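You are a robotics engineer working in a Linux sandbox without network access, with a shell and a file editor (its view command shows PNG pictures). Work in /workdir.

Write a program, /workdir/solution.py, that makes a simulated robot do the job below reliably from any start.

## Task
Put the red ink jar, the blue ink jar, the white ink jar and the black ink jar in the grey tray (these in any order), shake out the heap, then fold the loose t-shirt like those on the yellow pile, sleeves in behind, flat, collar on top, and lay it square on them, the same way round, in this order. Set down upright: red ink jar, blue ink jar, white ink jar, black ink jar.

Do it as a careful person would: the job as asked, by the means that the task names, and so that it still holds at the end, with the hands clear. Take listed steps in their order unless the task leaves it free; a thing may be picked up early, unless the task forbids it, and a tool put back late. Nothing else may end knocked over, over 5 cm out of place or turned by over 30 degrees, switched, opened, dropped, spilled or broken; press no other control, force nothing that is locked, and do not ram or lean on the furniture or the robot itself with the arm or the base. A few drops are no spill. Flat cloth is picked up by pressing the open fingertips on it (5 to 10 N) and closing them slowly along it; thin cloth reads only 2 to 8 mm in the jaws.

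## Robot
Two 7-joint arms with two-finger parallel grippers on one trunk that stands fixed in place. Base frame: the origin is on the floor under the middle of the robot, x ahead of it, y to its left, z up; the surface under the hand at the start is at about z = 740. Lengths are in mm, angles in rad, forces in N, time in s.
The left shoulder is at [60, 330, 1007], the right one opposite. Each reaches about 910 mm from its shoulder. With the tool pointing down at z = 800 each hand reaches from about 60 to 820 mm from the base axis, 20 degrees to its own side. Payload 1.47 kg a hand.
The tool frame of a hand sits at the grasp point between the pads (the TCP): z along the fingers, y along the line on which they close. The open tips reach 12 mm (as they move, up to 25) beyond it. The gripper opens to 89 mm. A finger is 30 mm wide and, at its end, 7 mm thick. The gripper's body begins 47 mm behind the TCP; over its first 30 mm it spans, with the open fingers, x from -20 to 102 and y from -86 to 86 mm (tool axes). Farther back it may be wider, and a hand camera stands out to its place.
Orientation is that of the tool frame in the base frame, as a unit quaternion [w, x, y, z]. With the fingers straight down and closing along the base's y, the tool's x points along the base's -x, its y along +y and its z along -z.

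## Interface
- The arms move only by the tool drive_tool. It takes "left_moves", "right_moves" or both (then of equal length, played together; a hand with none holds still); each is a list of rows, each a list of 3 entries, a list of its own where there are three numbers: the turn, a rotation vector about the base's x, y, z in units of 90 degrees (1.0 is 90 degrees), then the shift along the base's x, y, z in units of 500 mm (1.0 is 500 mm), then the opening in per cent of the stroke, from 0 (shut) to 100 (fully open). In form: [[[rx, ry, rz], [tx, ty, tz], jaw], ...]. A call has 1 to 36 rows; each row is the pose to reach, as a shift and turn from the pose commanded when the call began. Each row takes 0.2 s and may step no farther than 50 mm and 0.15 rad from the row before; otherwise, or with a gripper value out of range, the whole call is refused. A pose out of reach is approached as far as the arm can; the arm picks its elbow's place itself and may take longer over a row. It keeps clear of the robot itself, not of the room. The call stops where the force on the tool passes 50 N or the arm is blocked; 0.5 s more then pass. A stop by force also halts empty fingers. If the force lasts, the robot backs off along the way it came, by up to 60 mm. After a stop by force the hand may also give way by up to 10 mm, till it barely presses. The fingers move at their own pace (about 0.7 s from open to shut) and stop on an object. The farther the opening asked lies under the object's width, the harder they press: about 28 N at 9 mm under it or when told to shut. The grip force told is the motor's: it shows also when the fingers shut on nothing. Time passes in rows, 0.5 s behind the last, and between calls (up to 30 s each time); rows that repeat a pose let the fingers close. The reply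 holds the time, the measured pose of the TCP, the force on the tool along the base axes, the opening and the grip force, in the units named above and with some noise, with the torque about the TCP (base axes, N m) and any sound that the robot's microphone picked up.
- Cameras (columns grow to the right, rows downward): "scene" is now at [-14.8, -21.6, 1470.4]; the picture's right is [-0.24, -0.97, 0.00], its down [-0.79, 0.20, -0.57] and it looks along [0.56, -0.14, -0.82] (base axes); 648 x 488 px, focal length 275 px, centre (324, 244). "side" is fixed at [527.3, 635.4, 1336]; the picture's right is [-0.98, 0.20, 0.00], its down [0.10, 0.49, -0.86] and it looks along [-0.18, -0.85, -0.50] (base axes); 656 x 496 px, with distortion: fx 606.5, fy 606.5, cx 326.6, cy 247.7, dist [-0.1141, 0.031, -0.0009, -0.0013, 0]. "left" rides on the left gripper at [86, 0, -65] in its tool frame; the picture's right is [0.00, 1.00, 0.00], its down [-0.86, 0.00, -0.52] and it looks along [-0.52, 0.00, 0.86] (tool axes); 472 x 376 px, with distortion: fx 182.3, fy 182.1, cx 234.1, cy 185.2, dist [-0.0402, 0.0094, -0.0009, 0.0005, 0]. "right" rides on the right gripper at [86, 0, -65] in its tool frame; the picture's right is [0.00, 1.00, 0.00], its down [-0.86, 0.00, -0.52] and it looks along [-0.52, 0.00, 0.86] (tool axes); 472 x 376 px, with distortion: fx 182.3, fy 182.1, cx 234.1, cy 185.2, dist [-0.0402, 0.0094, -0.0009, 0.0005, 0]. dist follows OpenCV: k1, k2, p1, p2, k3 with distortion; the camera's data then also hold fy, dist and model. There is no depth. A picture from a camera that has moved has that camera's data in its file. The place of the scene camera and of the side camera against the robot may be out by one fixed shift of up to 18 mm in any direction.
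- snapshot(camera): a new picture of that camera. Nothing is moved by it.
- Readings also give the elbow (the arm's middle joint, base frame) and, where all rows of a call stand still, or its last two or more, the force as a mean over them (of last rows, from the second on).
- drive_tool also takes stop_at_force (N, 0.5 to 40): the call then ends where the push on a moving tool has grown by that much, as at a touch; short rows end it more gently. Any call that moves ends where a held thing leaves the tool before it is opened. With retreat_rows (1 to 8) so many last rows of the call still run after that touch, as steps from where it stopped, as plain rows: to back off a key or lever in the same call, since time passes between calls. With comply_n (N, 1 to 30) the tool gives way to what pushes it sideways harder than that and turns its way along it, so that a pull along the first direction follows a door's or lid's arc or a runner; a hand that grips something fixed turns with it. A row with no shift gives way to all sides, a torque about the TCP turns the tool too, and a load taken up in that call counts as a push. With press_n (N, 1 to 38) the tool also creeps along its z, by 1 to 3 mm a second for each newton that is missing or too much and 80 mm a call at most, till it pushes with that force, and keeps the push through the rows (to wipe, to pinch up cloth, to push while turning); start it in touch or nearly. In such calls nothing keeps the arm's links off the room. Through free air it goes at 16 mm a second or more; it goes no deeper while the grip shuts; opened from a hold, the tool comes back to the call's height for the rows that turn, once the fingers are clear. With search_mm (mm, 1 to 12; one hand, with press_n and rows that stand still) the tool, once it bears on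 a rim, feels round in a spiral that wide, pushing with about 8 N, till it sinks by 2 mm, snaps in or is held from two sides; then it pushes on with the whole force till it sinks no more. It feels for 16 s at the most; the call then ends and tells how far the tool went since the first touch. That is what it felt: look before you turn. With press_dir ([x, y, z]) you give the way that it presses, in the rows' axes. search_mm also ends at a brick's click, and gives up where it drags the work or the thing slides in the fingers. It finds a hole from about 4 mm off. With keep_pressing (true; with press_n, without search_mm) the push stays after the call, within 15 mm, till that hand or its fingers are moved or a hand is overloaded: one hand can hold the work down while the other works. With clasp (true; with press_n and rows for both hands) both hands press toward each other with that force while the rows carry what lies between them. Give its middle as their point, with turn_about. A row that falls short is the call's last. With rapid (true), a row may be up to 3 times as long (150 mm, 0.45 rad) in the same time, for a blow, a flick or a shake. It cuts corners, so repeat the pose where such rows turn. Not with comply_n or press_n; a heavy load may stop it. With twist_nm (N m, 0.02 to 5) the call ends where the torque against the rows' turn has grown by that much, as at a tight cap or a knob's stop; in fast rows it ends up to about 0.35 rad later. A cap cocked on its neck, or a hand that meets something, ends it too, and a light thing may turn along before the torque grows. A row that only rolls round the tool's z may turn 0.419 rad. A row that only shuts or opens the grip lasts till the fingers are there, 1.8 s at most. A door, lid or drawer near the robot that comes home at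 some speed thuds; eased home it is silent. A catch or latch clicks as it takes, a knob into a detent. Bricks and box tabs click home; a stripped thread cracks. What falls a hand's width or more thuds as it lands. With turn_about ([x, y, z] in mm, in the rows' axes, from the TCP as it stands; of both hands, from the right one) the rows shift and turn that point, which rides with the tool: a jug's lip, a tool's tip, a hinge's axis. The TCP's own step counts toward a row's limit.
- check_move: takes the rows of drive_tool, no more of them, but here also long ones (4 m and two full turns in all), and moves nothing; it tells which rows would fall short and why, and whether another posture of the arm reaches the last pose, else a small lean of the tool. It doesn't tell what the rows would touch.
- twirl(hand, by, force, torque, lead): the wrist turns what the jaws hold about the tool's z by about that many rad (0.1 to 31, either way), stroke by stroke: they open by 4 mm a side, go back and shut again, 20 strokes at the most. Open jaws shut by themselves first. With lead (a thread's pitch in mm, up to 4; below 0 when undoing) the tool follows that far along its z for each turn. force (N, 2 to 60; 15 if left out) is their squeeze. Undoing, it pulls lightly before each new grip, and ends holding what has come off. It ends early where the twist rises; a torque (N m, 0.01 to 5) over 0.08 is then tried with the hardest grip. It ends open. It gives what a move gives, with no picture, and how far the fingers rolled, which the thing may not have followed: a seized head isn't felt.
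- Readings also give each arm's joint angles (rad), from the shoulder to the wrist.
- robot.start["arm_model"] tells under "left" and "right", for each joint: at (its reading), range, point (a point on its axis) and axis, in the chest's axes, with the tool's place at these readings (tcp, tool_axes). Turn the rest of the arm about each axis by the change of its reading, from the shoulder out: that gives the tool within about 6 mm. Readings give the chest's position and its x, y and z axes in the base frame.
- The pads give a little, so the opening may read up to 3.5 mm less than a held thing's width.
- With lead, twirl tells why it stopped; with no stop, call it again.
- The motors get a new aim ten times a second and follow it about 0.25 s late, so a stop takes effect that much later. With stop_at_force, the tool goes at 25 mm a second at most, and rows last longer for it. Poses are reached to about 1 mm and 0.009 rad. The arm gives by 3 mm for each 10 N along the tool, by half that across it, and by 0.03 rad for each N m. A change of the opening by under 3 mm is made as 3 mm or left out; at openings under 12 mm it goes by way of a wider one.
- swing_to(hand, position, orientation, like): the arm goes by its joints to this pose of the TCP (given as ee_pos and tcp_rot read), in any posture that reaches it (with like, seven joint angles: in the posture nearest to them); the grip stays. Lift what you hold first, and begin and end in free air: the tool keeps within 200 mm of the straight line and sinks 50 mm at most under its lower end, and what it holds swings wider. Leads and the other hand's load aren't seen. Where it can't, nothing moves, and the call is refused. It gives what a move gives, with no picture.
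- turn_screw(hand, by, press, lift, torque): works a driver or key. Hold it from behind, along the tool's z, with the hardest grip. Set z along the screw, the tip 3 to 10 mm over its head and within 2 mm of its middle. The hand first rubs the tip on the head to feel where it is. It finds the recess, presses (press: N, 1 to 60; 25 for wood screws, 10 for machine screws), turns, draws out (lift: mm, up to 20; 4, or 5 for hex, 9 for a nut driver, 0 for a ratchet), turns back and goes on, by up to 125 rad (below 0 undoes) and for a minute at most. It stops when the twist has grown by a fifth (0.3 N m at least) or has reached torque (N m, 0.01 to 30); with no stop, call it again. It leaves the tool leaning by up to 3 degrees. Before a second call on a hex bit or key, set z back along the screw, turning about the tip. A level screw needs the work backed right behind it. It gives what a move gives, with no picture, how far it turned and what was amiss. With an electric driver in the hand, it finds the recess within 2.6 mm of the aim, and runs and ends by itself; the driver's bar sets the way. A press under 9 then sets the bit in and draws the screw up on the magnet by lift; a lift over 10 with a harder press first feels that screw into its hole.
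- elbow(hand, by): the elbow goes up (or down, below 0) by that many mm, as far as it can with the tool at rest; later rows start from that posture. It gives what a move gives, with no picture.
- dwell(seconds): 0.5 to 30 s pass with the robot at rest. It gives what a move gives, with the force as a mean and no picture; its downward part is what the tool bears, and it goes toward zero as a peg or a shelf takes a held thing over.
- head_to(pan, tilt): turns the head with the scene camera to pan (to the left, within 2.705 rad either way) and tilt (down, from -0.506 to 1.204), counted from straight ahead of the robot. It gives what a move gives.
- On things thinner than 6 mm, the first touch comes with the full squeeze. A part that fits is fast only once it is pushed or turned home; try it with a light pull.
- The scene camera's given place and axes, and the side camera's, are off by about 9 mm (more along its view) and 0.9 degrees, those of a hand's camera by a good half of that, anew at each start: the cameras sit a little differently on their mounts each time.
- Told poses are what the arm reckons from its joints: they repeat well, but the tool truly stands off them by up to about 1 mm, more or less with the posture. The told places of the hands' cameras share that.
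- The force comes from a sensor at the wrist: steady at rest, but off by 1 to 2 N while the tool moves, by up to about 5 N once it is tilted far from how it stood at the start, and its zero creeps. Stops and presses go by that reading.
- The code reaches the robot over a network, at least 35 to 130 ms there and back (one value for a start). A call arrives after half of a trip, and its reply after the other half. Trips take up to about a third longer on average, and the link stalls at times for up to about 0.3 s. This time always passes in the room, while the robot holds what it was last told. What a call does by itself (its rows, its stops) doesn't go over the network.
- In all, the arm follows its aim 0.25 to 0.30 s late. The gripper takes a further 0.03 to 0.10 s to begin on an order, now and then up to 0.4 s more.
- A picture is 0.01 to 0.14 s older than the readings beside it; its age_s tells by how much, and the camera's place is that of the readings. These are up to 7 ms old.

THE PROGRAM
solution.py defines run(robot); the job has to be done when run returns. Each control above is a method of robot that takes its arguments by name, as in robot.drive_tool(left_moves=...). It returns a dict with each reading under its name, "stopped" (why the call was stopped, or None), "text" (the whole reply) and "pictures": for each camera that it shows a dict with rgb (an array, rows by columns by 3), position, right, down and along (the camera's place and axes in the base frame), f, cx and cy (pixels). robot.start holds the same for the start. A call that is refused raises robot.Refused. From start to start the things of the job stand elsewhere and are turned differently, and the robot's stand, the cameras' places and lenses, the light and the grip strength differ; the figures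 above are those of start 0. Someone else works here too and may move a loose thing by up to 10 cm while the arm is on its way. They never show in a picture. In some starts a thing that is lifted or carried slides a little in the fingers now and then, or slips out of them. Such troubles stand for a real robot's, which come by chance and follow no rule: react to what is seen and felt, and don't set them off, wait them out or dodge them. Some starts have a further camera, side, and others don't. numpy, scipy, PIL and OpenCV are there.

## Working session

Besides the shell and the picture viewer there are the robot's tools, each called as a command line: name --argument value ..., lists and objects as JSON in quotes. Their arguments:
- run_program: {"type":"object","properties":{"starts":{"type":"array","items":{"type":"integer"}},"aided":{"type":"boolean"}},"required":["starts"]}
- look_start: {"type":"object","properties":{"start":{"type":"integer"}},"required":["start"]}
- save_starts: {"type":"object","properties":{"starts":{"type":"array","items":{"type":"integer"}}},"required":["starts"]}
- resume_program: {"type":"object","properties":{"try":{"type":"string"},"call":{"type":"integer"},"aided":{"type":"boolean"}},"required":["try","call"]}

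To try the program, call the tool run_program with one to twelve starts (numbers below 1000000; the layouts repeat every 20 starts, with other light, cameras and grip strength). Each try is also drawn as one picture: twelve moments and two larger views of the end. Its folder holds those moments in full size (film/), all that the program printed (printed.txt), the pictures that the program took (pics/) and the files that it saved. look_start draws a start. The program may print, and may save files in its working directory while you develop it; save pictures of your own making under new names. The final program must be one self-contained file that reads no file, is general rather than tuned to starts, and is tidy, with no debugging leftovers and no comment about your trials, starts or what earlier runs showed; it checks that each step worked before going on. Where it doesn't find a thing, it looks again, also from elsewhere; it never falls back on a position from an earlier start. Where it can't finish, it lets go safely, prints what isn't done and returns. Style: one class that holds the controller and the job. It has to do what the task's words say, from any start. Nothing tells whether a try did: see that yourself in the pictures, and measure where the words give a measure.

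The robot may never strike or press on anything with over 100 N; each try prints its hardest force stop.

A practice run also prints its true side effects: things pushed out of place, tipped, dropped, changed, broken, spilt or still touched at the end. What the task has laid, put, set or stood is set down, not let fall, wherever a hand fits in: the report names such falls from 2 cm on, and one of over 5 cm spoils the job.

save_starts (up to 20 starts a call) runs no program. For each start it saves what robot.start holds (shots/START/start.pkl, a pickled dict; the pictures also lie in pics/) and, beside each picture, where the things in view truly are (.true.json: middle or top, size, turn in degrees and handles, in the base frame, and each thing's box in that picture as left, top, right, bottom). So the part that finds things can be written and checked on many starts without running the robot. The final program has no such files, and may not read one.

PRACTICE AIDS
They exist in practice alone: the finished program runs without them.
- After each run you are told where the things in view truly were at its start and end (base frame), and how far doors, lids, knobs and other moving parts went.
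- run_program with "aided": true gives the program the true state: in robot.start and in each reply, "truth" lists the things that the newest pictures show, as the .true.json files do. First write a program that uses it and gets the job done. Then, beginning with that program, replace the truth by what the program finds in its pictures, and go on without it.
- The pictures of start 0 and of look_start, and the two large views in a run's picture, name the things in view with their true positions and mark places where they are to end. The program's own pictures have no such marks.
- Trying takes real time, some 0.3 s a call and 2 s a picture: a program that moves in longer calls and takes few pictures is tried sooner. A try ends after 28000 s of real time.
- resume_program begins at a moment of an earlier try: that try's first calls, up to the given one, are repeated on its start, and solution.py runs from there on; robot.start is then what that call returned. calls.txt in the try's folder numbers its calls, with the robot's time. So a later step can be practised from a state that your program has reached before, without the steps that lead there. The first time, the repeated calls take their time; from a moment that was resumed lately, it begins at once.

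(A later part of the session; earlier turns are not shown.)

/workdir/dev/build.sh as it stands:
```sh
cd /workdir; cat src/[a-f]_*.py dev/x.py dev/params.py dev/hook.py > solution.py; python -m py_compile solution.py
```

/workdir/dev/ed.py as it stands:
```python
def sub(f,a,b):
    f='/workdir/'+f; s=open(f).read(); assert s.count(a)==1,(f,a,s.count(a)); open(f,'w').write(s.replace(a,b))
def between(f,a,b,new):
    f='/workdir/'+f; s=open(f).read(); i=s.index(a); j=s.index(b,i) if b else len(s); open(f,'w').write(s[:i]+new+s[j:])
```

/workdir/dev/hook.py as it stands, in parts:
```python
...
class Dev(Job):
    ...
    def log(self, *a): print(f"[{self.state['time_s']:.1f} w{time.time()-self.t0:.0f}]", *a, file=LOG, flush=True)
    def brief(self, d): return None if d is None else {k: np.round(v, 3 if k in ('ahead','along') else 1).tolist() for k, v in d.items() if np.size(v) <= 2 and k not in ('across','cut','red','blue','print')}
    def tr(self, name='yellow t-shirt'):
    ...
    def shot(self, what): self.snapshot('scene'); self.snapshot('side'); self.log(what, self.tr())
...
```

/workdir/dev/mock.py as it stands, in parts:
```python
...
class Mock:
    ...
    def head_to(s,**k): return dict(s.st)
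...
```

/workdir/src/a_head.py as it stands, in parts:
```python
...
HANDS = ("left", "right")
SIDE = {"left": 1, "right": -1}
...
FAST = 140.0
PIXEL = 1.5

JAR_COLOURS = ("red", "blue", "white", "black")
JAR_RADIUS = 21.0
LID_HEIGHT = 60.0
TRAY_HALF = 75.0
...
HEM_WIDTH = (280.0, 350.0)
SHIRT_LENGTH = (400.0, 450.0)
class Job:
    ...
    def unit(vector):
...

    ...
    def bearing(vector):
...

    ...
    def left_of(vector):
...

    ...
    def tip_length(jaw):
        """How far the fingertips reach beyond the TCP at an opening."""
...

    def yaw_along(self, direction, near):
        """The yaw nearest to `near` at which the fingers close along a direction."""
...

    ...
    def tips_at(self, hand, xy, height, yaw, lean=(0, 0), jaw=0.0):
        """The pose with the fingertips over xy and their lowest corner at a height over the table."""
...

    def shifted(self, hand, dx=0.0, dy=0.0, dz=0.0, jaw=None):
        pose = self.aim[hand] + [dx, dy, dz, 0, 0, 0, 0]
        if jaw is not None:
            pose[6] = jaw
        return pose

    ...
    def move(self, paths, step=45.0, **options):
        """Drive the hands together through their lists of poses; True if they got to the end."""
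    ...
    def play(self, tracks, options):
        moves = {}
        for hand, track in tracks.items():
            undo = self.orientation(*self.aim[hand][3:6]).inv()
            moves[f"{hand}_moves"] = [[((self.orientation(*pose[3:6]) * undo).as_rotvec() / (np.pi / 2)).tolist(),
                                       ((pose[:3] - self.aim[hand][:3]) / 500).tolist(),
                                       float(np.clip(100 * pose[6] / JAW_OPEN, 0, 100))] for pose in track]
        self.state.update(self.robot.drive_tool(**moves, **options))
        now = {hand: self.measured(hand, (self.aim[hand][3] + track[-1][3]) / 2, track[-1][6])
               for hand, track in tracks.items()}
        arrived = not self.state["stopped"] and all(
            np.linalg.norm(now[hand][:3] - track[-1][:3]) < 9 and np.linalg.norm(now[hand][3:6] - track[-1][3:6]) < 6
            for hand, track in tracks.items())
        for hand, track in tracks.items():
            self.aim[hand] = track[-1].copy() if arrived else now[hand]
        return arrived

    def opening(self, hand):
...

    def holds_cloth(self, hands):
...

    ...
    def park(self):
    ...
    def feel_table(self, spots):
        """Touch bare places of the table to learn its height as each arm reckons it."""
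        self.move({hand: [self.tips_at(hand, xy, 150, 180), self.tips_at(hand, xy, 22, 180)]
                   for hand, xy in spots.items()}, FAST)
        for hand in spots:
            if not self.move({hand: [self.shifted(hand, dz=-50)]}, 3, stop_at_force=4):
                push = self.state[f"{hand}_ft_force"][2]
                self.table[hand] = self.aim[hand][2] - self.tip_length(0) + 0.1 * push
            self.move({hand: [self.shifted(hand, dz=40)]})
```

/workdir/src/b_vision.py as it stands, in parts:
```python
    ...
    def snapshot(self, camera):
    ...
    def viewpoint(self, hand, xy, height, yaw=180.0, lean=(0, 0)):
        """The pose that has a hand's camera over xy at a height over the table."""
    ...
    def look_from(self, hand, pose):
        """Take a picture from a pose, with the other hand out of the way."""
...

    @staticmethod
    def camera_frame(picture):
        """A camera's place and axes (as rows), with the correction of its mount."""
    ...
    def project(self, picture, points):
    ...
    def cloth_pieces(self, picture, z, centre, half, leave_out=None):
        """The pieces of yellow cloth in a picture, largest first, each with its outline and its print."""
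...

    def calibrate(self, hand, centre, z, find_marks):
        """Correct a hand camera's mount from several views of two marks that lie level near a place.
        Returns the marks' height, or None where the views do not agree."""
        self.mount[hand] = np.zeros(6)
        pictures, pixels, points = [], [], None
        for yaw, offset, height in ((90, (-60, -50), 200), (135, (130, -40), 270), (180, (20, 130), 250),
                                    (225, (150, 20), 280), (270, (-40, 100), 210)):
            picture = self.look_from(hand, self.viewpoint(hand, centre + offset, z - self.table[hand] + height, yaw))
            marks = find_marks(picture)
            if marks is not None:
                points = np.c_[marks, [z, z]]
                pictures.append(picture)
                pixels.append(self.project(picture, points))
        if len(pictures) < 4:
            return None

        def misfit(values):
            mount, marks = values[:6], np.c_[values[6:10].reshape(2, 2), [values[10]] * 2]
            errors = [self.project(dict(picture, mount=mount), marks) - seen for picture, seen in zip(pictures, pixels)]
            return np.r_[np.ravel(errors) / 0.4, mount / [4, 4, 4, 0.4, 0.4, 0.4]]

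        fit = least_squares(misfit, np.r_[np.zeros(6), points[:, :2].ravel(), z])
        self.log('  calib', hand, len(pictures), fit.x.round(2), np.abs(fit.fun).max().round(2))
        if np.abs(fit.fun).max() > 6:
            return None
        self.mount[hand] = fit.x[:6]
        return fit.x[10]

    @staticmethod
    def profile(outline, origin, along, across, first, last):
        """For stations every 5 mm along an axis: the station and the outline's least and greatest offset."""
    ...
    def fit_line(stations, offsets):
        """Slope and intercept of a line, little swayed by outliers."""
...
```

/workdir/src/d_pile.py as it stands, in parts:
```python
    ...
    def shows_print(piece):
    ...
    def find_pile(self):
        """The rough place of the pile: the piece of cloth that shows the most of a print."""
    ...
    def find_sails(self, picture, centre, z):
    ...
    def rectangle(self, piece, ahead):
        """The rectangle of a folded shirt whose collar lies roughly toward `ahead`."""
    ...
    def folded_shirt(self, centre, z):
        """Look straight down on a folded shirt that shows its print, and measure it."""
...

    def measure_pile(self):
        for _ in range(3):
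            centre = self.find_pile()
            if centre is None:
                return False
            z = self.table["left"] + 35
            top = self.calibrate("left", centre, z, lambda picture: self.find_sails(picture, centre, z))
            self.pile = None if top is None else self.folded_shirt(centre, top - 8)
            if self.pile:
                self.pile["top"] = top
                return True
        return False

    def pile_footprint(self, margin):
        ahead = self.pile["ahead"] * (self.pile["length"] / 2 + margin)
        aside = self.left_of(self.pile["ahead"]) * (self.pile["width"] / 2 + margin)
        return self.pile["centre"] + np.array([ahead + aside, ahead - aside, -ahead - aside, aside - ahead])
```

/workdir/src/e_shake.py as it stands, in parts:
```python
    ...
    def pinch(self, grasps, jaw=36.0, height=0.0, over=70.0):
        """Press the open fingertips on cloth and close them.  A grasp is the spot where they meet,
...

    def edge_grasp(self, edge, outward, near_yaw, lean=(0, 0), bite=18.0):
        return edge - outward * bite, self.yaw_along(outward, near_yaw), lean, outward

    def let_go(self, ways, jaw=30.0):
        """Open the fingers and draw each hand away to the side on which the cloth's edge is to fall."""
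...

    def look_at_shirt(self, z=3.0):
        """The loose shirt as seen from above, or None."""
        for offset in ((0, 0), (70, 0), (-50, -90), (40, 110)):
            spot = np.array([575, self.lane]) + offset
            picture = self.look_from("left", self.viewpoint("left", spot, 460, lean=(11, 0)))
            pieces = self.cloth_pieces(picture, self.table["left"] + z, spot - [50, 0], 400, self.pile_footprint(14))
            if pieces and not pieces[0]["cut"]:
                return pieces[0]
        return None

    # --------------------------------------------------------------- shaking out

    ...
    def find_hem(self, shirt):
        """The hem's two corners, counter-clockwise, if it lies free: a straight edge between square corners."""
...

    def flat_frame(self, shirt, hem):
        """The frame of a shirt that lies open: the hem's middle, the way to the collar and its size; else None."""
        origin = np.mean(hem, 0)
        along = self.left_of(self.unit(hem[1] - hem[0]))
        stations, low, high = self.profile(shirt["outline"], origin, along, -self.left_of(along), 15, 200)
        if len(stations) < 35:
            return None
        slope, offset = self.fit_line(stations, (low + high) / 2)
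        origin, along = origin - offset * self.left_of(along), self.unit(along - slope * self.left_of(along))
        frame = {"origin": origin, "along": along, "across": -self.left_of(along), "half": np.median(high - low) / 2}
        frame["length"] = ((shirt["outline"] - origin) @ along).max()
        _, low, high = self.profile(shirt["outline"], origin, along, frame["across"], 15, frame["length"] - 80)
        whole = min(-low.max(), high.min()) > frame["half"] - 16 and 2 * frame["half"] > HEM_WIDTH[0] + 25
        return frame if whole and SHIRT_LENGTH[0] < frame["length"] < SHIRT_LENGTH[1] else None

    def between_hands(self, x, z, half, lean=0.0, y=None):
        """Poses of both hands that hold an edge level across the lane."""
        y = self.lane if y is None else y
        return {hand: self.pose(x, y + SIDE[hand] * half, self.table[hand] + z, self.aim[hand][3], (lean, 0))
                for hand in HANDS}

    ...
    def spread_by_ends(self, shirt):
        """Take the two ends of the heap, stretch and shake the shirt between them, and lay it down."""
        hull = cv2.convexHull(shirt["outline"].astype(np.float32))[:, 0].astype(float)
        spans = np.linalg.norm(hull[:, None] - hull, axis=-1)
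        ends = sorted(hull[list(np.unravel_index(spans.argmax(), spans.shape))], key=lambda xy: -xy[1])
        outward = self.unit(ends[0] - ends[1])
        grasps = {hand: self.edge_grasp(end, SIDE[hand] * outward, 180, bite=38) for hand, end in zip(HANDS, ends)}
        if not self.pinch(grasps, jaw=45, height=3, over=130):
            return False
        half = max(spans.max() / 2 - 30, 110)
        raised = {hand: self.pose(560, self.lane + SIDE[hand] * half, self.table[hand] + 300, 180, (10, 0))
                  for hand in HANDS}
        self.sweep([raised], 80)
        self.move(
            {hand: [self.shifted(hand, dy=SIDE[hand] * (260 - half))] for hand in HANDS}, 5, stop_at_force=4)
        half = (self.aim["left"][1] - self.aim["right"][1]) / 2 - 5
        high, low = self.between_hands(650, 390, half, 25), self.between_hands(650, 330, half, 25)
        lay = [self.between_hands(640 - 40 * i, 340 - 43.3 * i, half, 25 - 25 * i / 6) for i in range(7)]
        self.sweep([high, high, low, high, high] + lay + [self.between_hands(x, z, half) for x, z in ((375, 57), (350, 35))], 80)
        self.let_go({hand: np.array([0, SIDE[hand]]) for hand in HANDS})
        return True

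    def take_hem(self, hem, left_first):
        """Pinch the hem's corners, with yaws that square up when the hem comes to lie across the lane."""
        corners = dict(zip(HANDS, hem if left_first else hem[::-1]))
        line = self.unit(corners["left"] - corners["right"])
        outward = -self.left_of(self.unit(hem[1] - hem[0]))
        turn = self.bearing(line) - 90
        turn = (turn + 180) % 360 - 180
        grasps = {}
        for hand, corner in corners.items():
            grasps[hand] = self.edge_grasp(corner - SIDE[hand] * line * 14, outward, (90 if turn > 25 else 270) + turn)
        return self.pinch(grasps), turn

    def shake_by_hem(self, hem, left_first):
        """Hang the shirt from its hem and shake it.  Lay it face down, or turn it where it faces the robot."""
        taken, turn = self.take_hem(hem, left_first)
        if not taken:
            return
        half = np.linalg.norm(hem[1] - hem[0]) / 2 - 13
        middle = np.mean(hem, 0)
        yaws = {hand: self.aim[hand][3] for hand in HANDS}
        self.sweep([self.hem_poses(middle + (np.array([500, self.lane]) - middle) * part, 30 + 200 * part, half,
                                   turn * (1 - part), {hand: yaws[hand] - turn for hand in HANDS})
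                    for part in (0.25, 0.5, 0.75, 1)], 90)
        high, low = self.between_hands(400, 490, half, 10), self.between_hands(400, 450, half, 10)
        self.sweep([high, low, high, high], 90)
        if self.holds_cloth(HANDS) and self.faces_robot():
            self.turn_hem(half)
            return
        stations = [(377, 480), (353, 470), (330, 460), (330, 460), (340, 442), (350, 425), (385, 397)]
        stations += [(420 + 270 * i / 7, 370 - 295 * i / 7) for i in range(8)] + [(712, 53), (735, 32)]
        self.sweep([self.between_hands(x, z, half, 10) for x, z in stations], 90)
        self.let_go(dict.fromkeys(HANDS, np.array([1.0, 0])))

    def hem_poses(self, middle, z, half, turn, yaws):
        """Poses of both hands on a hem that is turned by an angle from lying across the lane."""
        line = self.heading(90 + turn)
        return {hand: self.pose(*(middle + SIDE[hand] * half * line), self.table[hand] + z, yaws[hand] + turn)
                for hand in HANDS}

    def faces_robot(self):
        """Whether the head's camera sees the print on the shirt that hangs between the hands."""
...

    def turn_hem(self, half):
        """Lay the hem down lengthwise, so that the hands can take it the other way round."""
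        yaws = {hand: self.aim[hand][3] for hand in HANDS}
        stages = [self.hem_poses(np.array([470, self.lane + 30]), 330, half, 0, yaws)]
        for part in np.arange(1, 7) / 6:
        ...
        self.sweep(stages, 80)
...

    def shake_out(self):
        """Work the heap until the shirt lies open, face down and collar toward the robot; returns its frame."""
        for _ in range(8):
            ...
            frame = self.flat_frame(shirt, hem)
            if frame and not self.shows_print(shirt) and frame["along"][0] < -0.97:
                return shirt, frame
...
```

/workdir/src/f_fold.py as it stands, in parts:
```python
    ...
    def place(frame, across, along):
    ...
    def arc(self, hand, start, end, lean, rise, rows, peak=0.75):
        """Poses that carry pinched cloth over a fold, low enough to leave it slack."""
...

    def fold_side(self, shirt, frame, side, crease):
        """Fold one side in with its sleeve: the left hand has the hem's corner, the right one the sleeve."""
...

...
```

```bash
cd /workdir && python - <<'E'
import sys; sys.path.insert(0,'dev')
from ed import *
sub('src/a_head.py',"< 9 and np","< 13 and np")
sub('src/a_head.py','''        for hand in spots:
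            if not self.move({hand: [self.shifted(hand, dz=-50)]}, 3, stop_at_force=4):
                push = self.state[f"{hand}_ft_force"][2]
                self.table[hand] = self.aim[hand][2] - self.tip_length(0) + 0.1 * push
            self.move({hand: [self.shifted(hand, dz=40)]})
''','''        for hand in spots:
            self.table[hand] = self.touch(hand, 50) or self.table[hand]

    def touch(self, hand, depth):
        """Lower the shut fingers till they touch and lift them again; the height of what they met, or None."""
        touched = not self.move({hand: [self.shifted(hand, dz=-depth)]}, 3, stop_at_force=3)
        height = self.aim[hand][2] - self.tip_length(0) + 0.1 * self.state[f"{hand}_ft_force"][2]
        self.move({hand: [self.shifted(hand, dz=40)]})
        return height if touched else None
''')
between('src/b_vision.py','    def calibrate(','    @staticmethod\n    def profile','''    def calibrate(self, hand, centre, z, find_marks):
        """Correct a hand camera's mount from several views of two marks that lie at a known height near a place."""
        self.mount[hand] = np.zeros(6)
        pictures, pixels, points = [], [], None
        for yaw, offset, height, lean in ((90, (-60, -50), 200, (0, -12)), (135, (130, -40), 270, (0, 0)),
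                                          (180, (-40, 110), 230, (22, 0)), (225, (150, 20), 280, (0, 0)),
                                          (270, (-40, 100), 210, (0, -5))):
            pose = self.viewpoint(hand, centre + offset, z - self.table[hand] + height, yaw, lean)
            picture = self.look_from(hand, pose)
            marks = find_marks(picture)
            if marks is not None:
                points = np.c_[marks, [z, z]]
                pictures.append(picture)
                pixels.append(self.project(picture, points))
        if len(pictures) < 4:
            return False

        def misfit(values):
            mount, marks = values[:6], np.c_[values[6:10].reshape(2, 2), [values[10]] * 2]
            errors = [self.project(dict(picture, mount=mount), marks) - seen for picture, seen in zip(pictures, pixels)]
            return np.r_[np.ravel(errors) / 0.4, mount / [4, 4, 4, 0.4, 0.4, 0.4], (values[10] - z) / 2]

        fit = least_squares(misfit, np.r_[np.zeros(6), points[:, :2].ravel(), z])
        self.log('  calib', hand, len(pictures), round(z, 1), fit.x.round(2), np.abs(fit.fun).max().round(2))
        if np.abs(fit.fun).max() > 6:
            return False
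        self.mount[hand] = fit.x[:6]
        return True

''')
between('src/d_pile.py','    def measure_pile(','    def pile_footprint','''    def measure_pile(self):
        """Feel the pile's height, correct the left camera on its print, and measure it."""
        for _ in range(3):
            centre = self.find_pile()
            if centre is None:
                return False
            self.move({"left": [self.tips_at("left", centre, 75, 180)]}, FAST)
            top = self.touch("left", 65)
            if top and self.calibrate("left", centre, top, lambda picture: self.find_sails(picture, centre, top)):
                self.pile = self.folded_shirt(centre, top - 8)
            if self.pile:
                self.pile["top"] = top
                return True
        return False

''')
between('src/e_shake.py','    def look_at_shirt(','    # ------------------------------------------------------------'+'--- shaking','''    def look_at_shirt(self, z=3.0):
        """The loose shirt as seen from above, or None."""
        for offset in ((0, 0), (-70, 0), (70, -60), (20, 110)):
            spot = np.array([550, self.lane]) + offset
            picture = self.look_from("left", self.viewpoint("left", spot, 530, lean=(11, 0)))
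            pieces = self.cloth_pieces(picture, self.table["left"] + z, spot, 420, self.pile_footprint(12))
            if pieces and not pieces[0]["cut"]:
                return pieces[0]
        return None

''')
between('src/e_shake.py','    def flat_frame(','    def between_hands','''    def shirt_frame(self, origin, along, **sizes):
        """A shirt's frame: the hem's middle, the way to the collar, and the way across toward the robot's left."""
        along = self.unit(along)
        return dict(sizes, origin=origin, along=along, across=self.left_of(along) * np.sign(along[0]))

    def flat_frame(self, shirt, hem):
        """The frame of a shirt that lies open, with its half width and its length; else None."""
        frame = self.shirt_frame(np.mean(hem, 0), self.left_of(hem[1] - hem[0]))
        stations, low, high = self.profile(shirt["outline"], frame["origin"], frame["along"], frame["across"], 15, 200)
        if len(stations) < 35:
            return None
        slope, offset = self.fit_line(stations, (low + high) / 2)
        frame = self.shirt_frame(self.place(frame, offset, 0), frame["along"] + slope * frame["across"],
                                 half=np.median(high - low) / 2)
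        frame["length"] = ((shirt["outline"] - frame["origin"]) @ frame["along"]).max()
        _, low, high = self.profile(shirt["outline"], frame["origin"], frame["along"], frame["across"], 15, frame["length"] - 80)
        whole = min(-low.max(), high.min()) > frame["half"] - 16 and 2 * frame["half"] > HEM_WIDTH[0] + 25
        return frame if whole and SHIRT_LENGTH[0] < frame["length"] < SHIRT_LENGTH[1] else None

''')
between('src/e_shake.py','        if self.holds_cloth(HANDS) and self.faces_robot():','    def hem_poses','''        way = -1 if self.faces_robot() else 1
        self.shot('hanging')
        stations = [(377, 480), (353, 470), (330, 460), (330, 460), (340, 442), (350, 425), (385, 397)]
        if self.P.get('prelay'):
            stations = [(460, 480), (520, 460), (520, 460), (500, 420), (450, 370), (400, 320), (340, 250), (340, 250), (340, 330), (335, 400), (330, 460)] + stations[3:]
        if way < 0:
            stations = [(630, 490), (580, 490), (520, 490)] + ([] if self.P.get('prelay') else [(460, 490), (410, 490)]) + stations
        stations += [(420 + 270 * i / 7, 370 - 295 * i / 7) for i in range(8)] + [(712, 53), (735, 32)]
        stages = []
        for x, z in stations:
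            x = x if way > 0 else 1090 - x
            lean = 10 + 28 * np.clip((np.hypot(x - 60, z + 30) - 660) / 190, 0, 1) * (way < 0)
            stages.append(self.between_hands(x - 0.4 * (lean - 10), z, half, lean))
        self.sweep(stages, 90)
        self.let_go(dict.fromkeys(HANDS, np.array([way, 0.0])))

''')
between('src/e_shake.py','    def turn_hem(','    def shake_out','')
sub('src/e_shake.py','frame["along"][0] < -0.97','abs(frame["along"][0]) > 0.97')
sub('src/e_shake.py','face down and collar toward the robot;','face down and along the lane;')
sub('src/e_shake.py','Lay it face down, or turn it where it faces the robot.','Lay it face down, by drawing it toward the side of its print.')
between('src/f_fold.py','    def fold_side(',None,'''    def reach_out(self, shirt, frame, side):
        """How far the outline reaches to one side, at stations from the hem to the shoulder."""
        stations, _, reach = self.profile(shirt["outline"], frame["origin"], frame["along"], side * frame["across"], 15, 375)
        return stations, reach

    def turn_out_sleeves(self, shirt, frame):
        """Lift the sleeves where their ends are tucked under, and lay them down again with the ends outward."""
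        grasps, ways = {}, {}
        P = self.P
        for hand in HANDS:
            stations, reach = self.reach_out(shirt, frame, SIDE[hand])
            if reach.max() < 222:
                station = frame["length"] - P.get('ua', 108)
                ways[hand] = SIDE[hand] * frame["across"]
                edge = self.place(frame, SIDE[hand] * (np.interp(station, stations, reach) - 5), station)
                grasps[hand] = self.edge_grasp(edge, ways[hand], 180, bite=P.get('ubite', 12))
        if not grasps or not self.pinch(grasps):
            return False
        paths = {}
        inward, lean = P.get('uin', 45), P.get('ulean', 0)
        for hand, (spot, yaw, _, _) in grasps.items():
            paths[hand] = [self.tips_at(hand, spot + ways[hand] * out, z, yaw, ways[hand] * lean * part)
                           for out, z, part in ((0, 35, .3), (0, 70, .6), (0, 70, 1), (0, 45, 1), (-inward / 2, 25, 1), (-inward, 5, 1),
                                                (-inward / 2, 3, .7), (0, 3, .4))]
        self.move(paths)
        self.let_go(ways, 36)
        return True

    def side_grasp(self, hand, frame, side, reach, station, crease, alone=False):
        """A grasp at a side of the shirt, the place to carry it to, and the lean to end with."""
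        outward = side * frame["across"]
        ahead = frame["along"] * np.sign(frame["along"][0])
        P = self.P
        if hand == "right" and side > 0:
            sweep = -frame["along"] * (station < 50)
            grasp = self.place(frame, side * (reach - 8), station), self.yaw_along(ahead, 270), outward * 28, sweep
            travel, flip = 2 * (reach - 8 - P.get('eff', 20) - crease), P.get('rflip', 25)
        else:
            lean = ahead * (0 if hand == "right" or self.place(frame, 0, station)[0] < 550 else 8 if side > 0 else 22)
            grasp = self.edge_grasp(self.place(frame, side * reach, station), outward, 180, lean)
            travel, flip = 2 * (reach - 18 - crease), 25 if side < 0 or alone else P.get('lflip', 10)
        return grasp, grasp[0] - outward * travel, grasp[2] + outward * flip

    def carry_over(self, plans, way, rise):
        """Pinch, carry the cloth over its fold and let it go."""
        if not self.pinch({hand: plan[0] for hand, plan in plans.items()}):
            return False
        paths = {hand: self.arc(hand, grasp[0], end, lean, rise[hand], 8) for hand, (grasp, end, lean) in plans.items()}
        folded = self.move(paths) and self.holds_cloth(plans)
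        self.let_go(dict.fromkeys(plans, way))
        return folded

    def fold_side(self, shirt, frame, side, crease):
        """Fold one side in with its sleeve: the left hand has the far end, the right one the near end."""
        stations, reach = self.reach_out(shirt, frame, side)
        tip = reach[stations > 250].max()
        sleeve = np.median(stations[(stations > 250) & (reach > tip - 6)])
        if tip < 222:
            tip -= 8
            if self.P.get('low'):
                sleeve = stations[(stations > 230) & (reach > frame["half"] + 18)].min() + 14
                tip = np.interp(sleeve, stations, reach) - 5
        ends = [(np.median(reach[stations < 40]), 18), (tip, sleeve)]
        self.log('  ends', np.round(ends).tolist())
        way = -side * frame["across"]
        if side > 0 and self.P.get('steps'):
            self.carry_over({"left": self.side_grasp("left", frame, side, *ends[1], crease, True)}, way, {"left": 12})
            shirt = self.look_at_shirt(5)
            stations, reach = self.reach_out(shirt, frame, side)
            return self.carry_over({"left": self.side_grasp("left", frame, side, np.median(reach[stations < 40]), 18, crease, True)}, way, {"left": 6})
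        hands = HANDS[::1 if frame["along"][0] < 0 else -1]
        plans = {hand: self.side_grasp(hand, frame, side, *end, crease) for hand, end in zip(hands, ends)}
        return self.carry_over(plans, way, dict(zip(hands, (6, 10 if side < 0 else 16))))

    def refit(self, shirt, frame, side):
        """The frame again, from the hem and a side that is still open."""
        stations, _, reach = self.profile(shirt["outline"], frame["origin"], frame["along"], side * frame["across"], 25, 200)
        slope, offset = self.fit_line(stations, side * (reach - frame["half"]))
        frame = dict(frame, **self.shirt_frame(self.place(frame, offset, 0), frame["along"] + slope * frame["across"]))
        hem = np.median(self.profile(shirt["outline"], frame["origin"], side * frame["across"], frame["along"], 0, 130)[1])
        return dict(frame, origin=self.place(frame, 0, hem))

    def strip_frame(self, shirt, frame):
        """The frame of the strip that is left when both sides are folded in."""
        stations, low, high = self.profile(shirt["outline"], frame["origin"], frame["along"], frame["across"], 20, 380)
        self.log('  strip', low[::12].round().tolist(), high[::12].round().tolist())
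        slope, offset = self.fit_line(stations, (low + high) / 2)
        frame = self.shirt_frame(self.place(frame, offset, 0), frame["along"] + slope * frame["across"],
                                 half=np.median(high - low) / 2, spread=np.ptp(high - low))
        _, hem, collar = self.profile(shirt["outline"], frame["origin"], frame["across"], frame["along"], -70, 70)
        return dict(frame, origin=self.place(frame, 0, np.median(hem)), length=np.percentile(collar, 85) - np.median(hem))

    def fold_in_half(self, shirt, frame):
        """Carry the strip's near end over to its far end, so that the part with the collar is as long as the pile."""
        collar_near = frame["along"][0] < 0
        outward = frame["along"] * (1 if collar_near else -1)
        crease = frame["length"] - self.length - 10
        grasps = {}
        for hand in HANDS:
            across = SIDE[hand] * (frame["half"] - 24)
            ends = self.profile(shirt["outline"], frame["origin"], frame["across"], frame["along"], across - 10, across + 10)
            edge = self.place(frame, across, np.median(ends[2 if collar_near else 1]))
            grasps[hand] = self.edge_grasp(edge, outward, 180 + 90 * SIDE[hand], bite=self.P.get('hbite', 24))
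        if not self.pinch(grasps, jaw=44, height=1):
            return False
        paths = {}
        for hand, (spot, *_) in grasps.items():
            end = spot - 2 * frame["along"] * ((spot - frame["origin"]) @ frame["along"] - crease)
            paths[hand] = self.arc(hand, spot, end, -outward * self.P.get('hlean', 25), 12 if collar_near else 22, 12)
        folded = self.move(paths) and self.holds_cloth(HANDS)
        self.let_go(dict.fromkeys(HANDS, -outward), 35)
        return folded

    def lay_on_pile(self, packet, face_up):
        """Hang the folded shirt from the middle of its fold and draw it onto the pile, collar first."""
        hand, pile = "left", self.pile
        bite, pick, drop = self.P.get('cbite', 28), self.P.get('pick', 0), self.P.get('drop', 40)
        fold = packet["centre"] - packet["ahead"] * packet["length"] / 2
        grasp = self.edge_grasp(fold, -packet["ahead"], 90 if face_up else 270, packet["ahead"] * pick, bite)
        if not self.pinch({hand: grasp}, jaw=bite + 22, height=4):
            return False
        hang = packet["length"] - bite
        ahead = pile["ahead"]
        yaw = self.yaw_along(ahead, 90)
        top = pile["top"] - self.table[hand]
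        near = pile["centre"] - ahead * (packet["length"] / 2 - bite)
        far = near + ahead * hang
        lift = [self.tips_at(hand, grasp[0] + packet["ahead"] * hang * 0.5 * part, (hang + top + 30) * part, grasp[1], grasp[2])
                for part in (0.1, 0.3, 0.65, 1)]
        over = self.tips_at(hand, far, hang + top + 30, yaw, ahead * 15)
        self.move({hand: lift + [over, over]})
        self.shot('hang')
        lay = []
        for part in np.arange(0, 11) / 10:
            bulge = 0.3 * part * (1 - part)
            lay.append(self.tips_at(hand, far - ahead * hang * (part + bulge), top + 4 + hang * (1 - part + bulge), yaw,
                                    ahead * (15 + (drop - 15) * part)))
        self.move({hand: lay})
        jaw = self.opening(hand) + 14
        opened = self.tips_at(hand, near + ahead * 5, top + 3, yaw, ahead * drop, jaw)
        back = self.tips_at(hand, near - ahead * (bite + 15), top + 6, yaw, ahead * drop, jaw)
        self.move({hand: [opened, opened, (opened + back) / 2, back, back + [*(-15 * ahead), 40, 0, 0, 0, 0]]})
        return True
''')
open('dev/x.py','w').write('''
    def low_view(self, xy, z, hand='right'):
        way = self.unit(xy - [200, -200 if hand == 'right' else 100])
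        self.look_from(hand, self.viewpoint(hand, xy - way * 230, z + 170, self.bearing(way) + (180 if hand=='right' else 180), way * 60))

    def run(self):
        P = self.P
        self.state.update(self.robot.head_to(pan=0.1, tilt=0.85))
        self.park()
        self.feel_table({'left': np.array([350., 230]), 'right': np.array([350., -40])})
        self.log('table', self.table)
        self.log('pile', self.measure_pile(), self.mount['left'].round(2), self.brief(self.pile), self.tr('folded yellow t-shirt'))
        self.lane = P.get('lane', 68)
        self.length = P.get('len', 219)
        shirt, frame = self.shake_out()
        self.log('flat', self.brief(frame), self.tr())
        if P.get('untuck'):
            ok = self.turn_out_sleeves(shirt, frame)
            shirt = self.look_at_shirt(3)
            frame = self.refit(shirt, frame, 1)
            self.log('untuck', ok, self.brief(frame), self.tr())
        crease = P.get('crease', 93)
        for side in (-1, 1):
            for _ in range(2):
                ok = self.fold_side(shirt, frame, side, crease)
                shirt = self.look_at_shirt(5)
                frame = self.refit(shirt, frame, 1) if side < 0 or not ok else self.strip_frame(shirt, frame)
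                self.log('side', side, ok, self.brief(frame), self.tr())
                if ok: break
        self.snapshot('side')
        ok = self.fold_in_half(shirt, frame)
        shirt = self.look_at_shirt(12)
        ahead = frame['along'] * np.sign(frame['along'][0])
        packet = self.rectangle(shirt, self.rectangle(shirt, ahead)['ahead'])
        self.log('half', ok, self.brief(packet), self.tr())
        self.snapshot('side')
        ok = self.lay_on_pile(packet, self.shows_print(shirt))
        res = self.folded_shirt(self.pile['centre'], self.pile['top'] + 10)
        self.log('laid', ok, self.brief(res), self.tr(), self.tr('folded yellow t-shirt'))
        self.park(); self.snapshot('scene')
        self.look_from('right', self.viewpoint('right', self.pile['centre'] + [-40, -260], 190, 260, (8, 50)))
        self.park()
''')
open('dev/params.py','w').write('''
PARAMS = {0: dict(untuck=1), 1: dict(untuck=1, uin=20, ulean=30, steps=1), 2: dict(prelay=1), 3: dict(low=1), 5: dict(steps=1), 8: dict(untuck=1, uin=60, ulean=20, ubite=8, rflip=32),
          10: dict(low=1, steps=1, drop=55), 12: dict(drop=55, cbite=22), 4: dict(lane=110), 6: dict(untuck=1, steps=1), 7: dict(prelay=1, steps=1), 11: dict(untuck=1, uin=30, ulean=30)}
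''')
E
sh dev/build.sh && python - <<'E'
import sys; sys.path.insert(0,'/workdir/dev')
from mock import *
J=solution.Dev(Mock(0)); J.length=219; J.park()
# synthetic flat shirt
half=[(160,0),(160,250),(190,262),(240,332),(178,365),(50,421),(0,402)]
pts=half+[(-u,a) for u,a in half[-2::-1]]
def mk(o,al):
    al=np.array(al,float); ac=np.array([al[1],-al[0]]); Q=np.array([np.array(o)+u*ac+a*al for u,a in pts])
    return {'outline':np.concatenate([np.linspace(Q[i],Q[(i+1)%len(Q)],int(np.linalg.norm(Q[i]-Q[(i+1)%len(Q)])/1.5),endpoint=False) for i in range(len(Q))])}
for o,al in(((747,68),(-1,0)),((343,68),(1,0)),((343,110),(1,0))):
    s=mk(o,al); h=J.find_hem(s); f=J.flat_frame(s,h); print(J.brief(f))
    J.faces_robot=lambda: al[0]>0
    J.shake_by_hem(h,(h[0]-h[1])[1]>0); J.park()
    for steps in (0,1):
        J.P={'steps':steps}; J.look_at_shirt=lambda z: s
        for side in(-1,1): print(side,J.fold_side(s,f,side,93)); J.park()
    print(J.fold_in_half(s,dict(f,half=93))); J.park()
J.pile=dict(centre=np.array([500,420.]),ahead=np.array([1.,0]),top=782)
print(J.lay_on_pile(dict(centre=np.array([650,70.]),ahead=np.array([1.,0]),length=219),False))
E
```

```text
{'half': 160.0, 'origin': [747.0, 68.0], 'along': [-1.0, 0.0], 'length': 421.0}
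   far right [747. -78. 835.] 743
   far right [747. -78. 779.] 735
   far right [747. -78. 772.] 735
   far right [747. -78. 765.] 734
   far right [747. -78. 765.] 734
-1 True
1 True
-1 True
   far left [726.  86. 774.] 727
   far left [726.  86. 774.] 727
   far left [726.  72. 797.] 736
   far left [726.  72. 842.] 741
1 True
   far left [726.  72. 860.] 744
True
{'half': 160.0, 'origin': [343.0, 68.0], 'along': [1.0, 0.0], 'length': 421.0}
-1 True
1 True
-1 True
   far left [670.   7. 780.] 726
   far left [670.   7. 780.] 726
   far left [670.  -7. 803.] 737
   far left [670.  -7. 848.] 742
1 True
True
{'half': 160.0, 'origin': [343.0, 110.0], 'along': [1.0, 0.0], 'length': 421.0}
-1 True
1 True
-1 True
1 True
True
   far left [ 664.   70. 1028.] 732
   far left [ 662.   84. 1028.] 722
True
```

```bash
cd /workdir && python - <<'E'
import sys; sys.path.insert(0,'dev')
from ed import *
sub('src/a_head.py','''    def shifted(self''','''    def reach_lean(self, hand, xy, line, lean=(0, 0)):
        """A lean, added to along a line as far as the arm needs it to reach a place on the table."""
        offset = xy - np.multiply(SHOULDER, [1, SIDE[hand]])
        leans = [lean + line * np.sign(line @ offset) * more for more in range(0, 33, 2)]
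        return next((each for each in leans if np.linalg.norm(offset - TIP_TO_WRIST * np.sin(np.radians(each))) < REACH),
                    leans[-1])

    def shifted(self''')
sub('src/a_head.py','PIXEL = 1.5\n','PIXEL = 1.5\nSHOULDER = (60.0, 330.0)\nTIP_TO_WRIST = 325.0\nREACH = 702.0\n')
sub('src/e_shake.py','''    def edge_grasp(self, edge, outward, near_yaw, lean=(0, 0), bite=18.0):
        return edge - outward * bite, self.yaw_along(outward, near_yaw), lean, outward
''','''    def edge_grasp(self, hand, edge, outward, near_yaw, bite=18.0):
        lean = self.reach_lean(hand, edge, self.left_of(outward))
        return edge - outward * bite, self.yaw_along(outward, near_yaw), lean, outward
''')
sub('src/e_shake.py','self.edge_grasp(end,','self.edge_grasp(hand, end,')
sub('src/e_shake.py','self.edge_grasp(corner','self.edge_grasp(hand, corner')
sub('src/f_fold.py','self.edge_grasp(edge, ways','self.edge_grasp(hand, edge, ways')
sub('src/f_fold.py','self.edge_grasp(edge, outward','self.edge_grasp(hand, edge, outward')
sub('src/f_fold.py',"self.edge_grasp(fold, -packet[\"ahead\"], 90 if face_up else 270, packet[\"ahead\"] * pick, bite)","self.edge_grasp(hand, fold, -packet[\"ahead\"], 90 if face_up else 270, bite)")
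sub('src/f_fold.py','''            lean = ahead * (0 if hand == "right" or self.place(frame, 0, station)[0] < 550 else 8 if side > 0 else 22)
            grasp = self.edge_grasp(self.place(frame, side * reach, station), outward, 180, lean)
''','''            grasp = self.edge_grasp(hand, self.place(frame, side * reach, station), outward, 180)
''')
sub('src/f_fold.py','''        return grasp, grasp[0] - outward * travel, grasp[2] + outward * flip
''','''        end = grasp[0] - outward * travel
        return grasp, end, self.reach_lean(hand, end - 30 * outward, ahead, grasp[2] + outward * flip)
''')
sub('src/f_fold.py','grasp[1], grasp[2])\n                for part in (0.1','grasp[1], packet["ahead"] * 18 * part)\n                for part in (0.1')
E
cat > dev/t_mock.py <<'E'
import sys; sys.path.insert(0,'/workdir/dev')
from mock import *
J=solution.Dev(Mock(0)); J.length=219; J.park()
half=[(160,0),(160,250),(190,262),(240,332),(178,365),(50,421),(0,402)]
pts=half+[(-u,a) for u,a in half[-2::-1]]
def mk(o,al):
    al=np.array(al,float); ac=np.array([al[1],-al[0]]); Q=np.array([np.array(o)+u*ac+a*al for u,a in pts])
    return {'outline':np.concatenate([np.linspace(Q[i],Q[(i+1)%len(Q)],int(np.linalg.norm(Q[i]-Q[(i+1)%len(Q)])/1.5),endpoint=False) for i in range(len(Q))])}
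for o,al in(((747,68),(-1,0)),((343,68),(1,0)),((343,110),(1,0))):
    s=mk(o,al); h=J.find_hem(s); f=J.flat_frame(s,h); print(J.brief(f))
    J.faces_robot=lambda: al[0]>0
    J.shake_by_hem(h,(h[0]-h[1])[1]>0); J.park()
    J.turn_out_sleeves({'outline':f['origin']+(s['outline']-f['origin'])*[1,.85]},f); J.park()
    for steps in (0,1):
        J.P={'steps':steps}; J.look_at_shirt=lambda z: s
        for side in(-1,1): print(side,J.fold_side(s,f,side,93)); J.park()
    print(J.fold_in_half(s,dict(f,half=93))); J.park()
J.pile=dict(centre=np.array([500,420.]),ahead=np.array([1.,0]),top=782)
print(J.lay_on_pile(dict(centre=np.array([650,70.]),ahead=np.array([1.,0]),length=219),False))
E
sh dev/build.sh && python dev/t_mock.py; grep -n "carry_over" /tmp/mock/log.txt | grep -v "let_go\|pinch<" | cut -c1-200
```

```text
{'half': 160.0, 'origin': [747.0, 68.0], 'along': [-1.0, 0.0], 'length': 421.0}
-1 True
1 True
-1 True
1 True
True
{'half': 160.0, 'origin': [343.0, 68.0], 'along': [1.0, 0.0], 'length': 421.0}
-1 True
1 True
-1 True
1 True
True
{'half': 160.0, 'origin': [343.0, 110.0], 'along': [1.0, 0.0], 'length': 421.0}
-1 True
1 True
-1 True
1 True
True
True
19:[30.4 w0]     carry_over<fold_side ok | L [721, 34, 774, 180, 20, -25] F[0.0, 0.0, 0.0] o3.0 g0.1 | R [417, 114, 775, 180, 0, -25] F[0.0, 0.0, 0.0] o3.0 g0.2  
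25:[39.2 w0]     carry_over<fold_side ok | L [726, 108, 773, 180, 8, 10] F[0.0, 0.0, 0.0] o3.0 g0.1 | R [417, 43, 782, 270, 0, 53] F[0.0, 0.0, 0.0] o3.0 g0.2  
31:[48.2 w0]     carry_over<fold_side ok | L [721, 34, 774, 180, 20, -25] F[0.0, 0.0, 0.0] o3.0 g0.1 | R [417, 114, 775, 180, 0, -25] F[0.0, 0.0, 0.0] o3.0 g0.2  
37:[56.6 w0]     carry_over<fold_side ok | L [417, 22, 777, 180, 0, 25] F[0.0, 0.0, 0.0] o3.0 g0.1  
41:[63.4 w0]     carry_over<fold_side ok | L [722, 101, 773, 180, 16, 25] F[0.0, 0.0, 0.0] o3.0 g0.1  
66:[105.6 w0]     carry_over<fold_side ok | R [361, 35, 771, 180, 0, -25] F[0.0, 0.0, 0.0] o3.0 g0.2 | L [664, 114, 778, 180, 22, -25] F[0.0, 0.0, 0.0] o3.0 g0.1  
72:[114.4 w0]     carry_over<fold_side ok | R [361, 122, 772, 270, 0, 53] F[0.0, 0.0, 0.0] o3.0 g0.2 | L [670, 29, 783, 180, 6, 10] F[0.0, 0.0, 0.0] o3.0 g0.1  
78:[123.6 w0]     carry_over<fold_side ok | R [361, 35, 771, 180, 0, -25] F[0.0, 0.0, 0.0] o3.0 g0.2 | L [664, 114, 778, 180, 22, -25] F[0.0, 0.0, 0.0] o3.0 g0.1  
84:[132.0 w0]     carry_over<fold_side ok | L [666, 22, 779, 180, 16, 25] F[0.0, 0.0, 0.0] o3.0 g0.1  
88:[138.8 w0]     carry_over<fold_side ok | L [361, 101, 771, 180, 0, 25] F[0.0, 0.0, 0.0] o3.0 g0.1  
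113:[180.6 w0]     carry_over<fold_side ok | R [361, 77, 771, 180, 0, -25] F[0.0, 0.0, 0.0] o3.0 g0.2 | L [666, 156, 777, 180, 16, -25] F[0.0, 0.0, 0.0] o3.0 g0.1  
119:[189.4 w0]     carry_over<fold_side ok | R [361, 164, 772, 270, 0, 53] F[0.0, 0.0, 0.0] o3.0 g0.2 | L [673, 71, 782, 180, 0, 10] F[0.0, 0.0, 0.0] o3.0 g0.1  
125:[198.4 w0]     carry_over<fold_side ok | R [361, 77, 771, 180, 0, -25] F[0.0, 0.0, 0.0] o3.0 g0.2 | L [666, 156, 777, 180, 16, -25] F[0.0, 0.0, 0.0] o3.0 g0.1  
131:[206.8 w0]     carry_over<fold_side ok | L [669, 64, 779, 180, 10, 25] F[0.0, 0.0, 0.0] o3.0 g0.1  
135:[213.6 w0]     carry_over<fold_side ok | L [361, 143, 771, 180, 0, 25] F[0.0, 0.0, 0.0] o3.0 g0.1  
```

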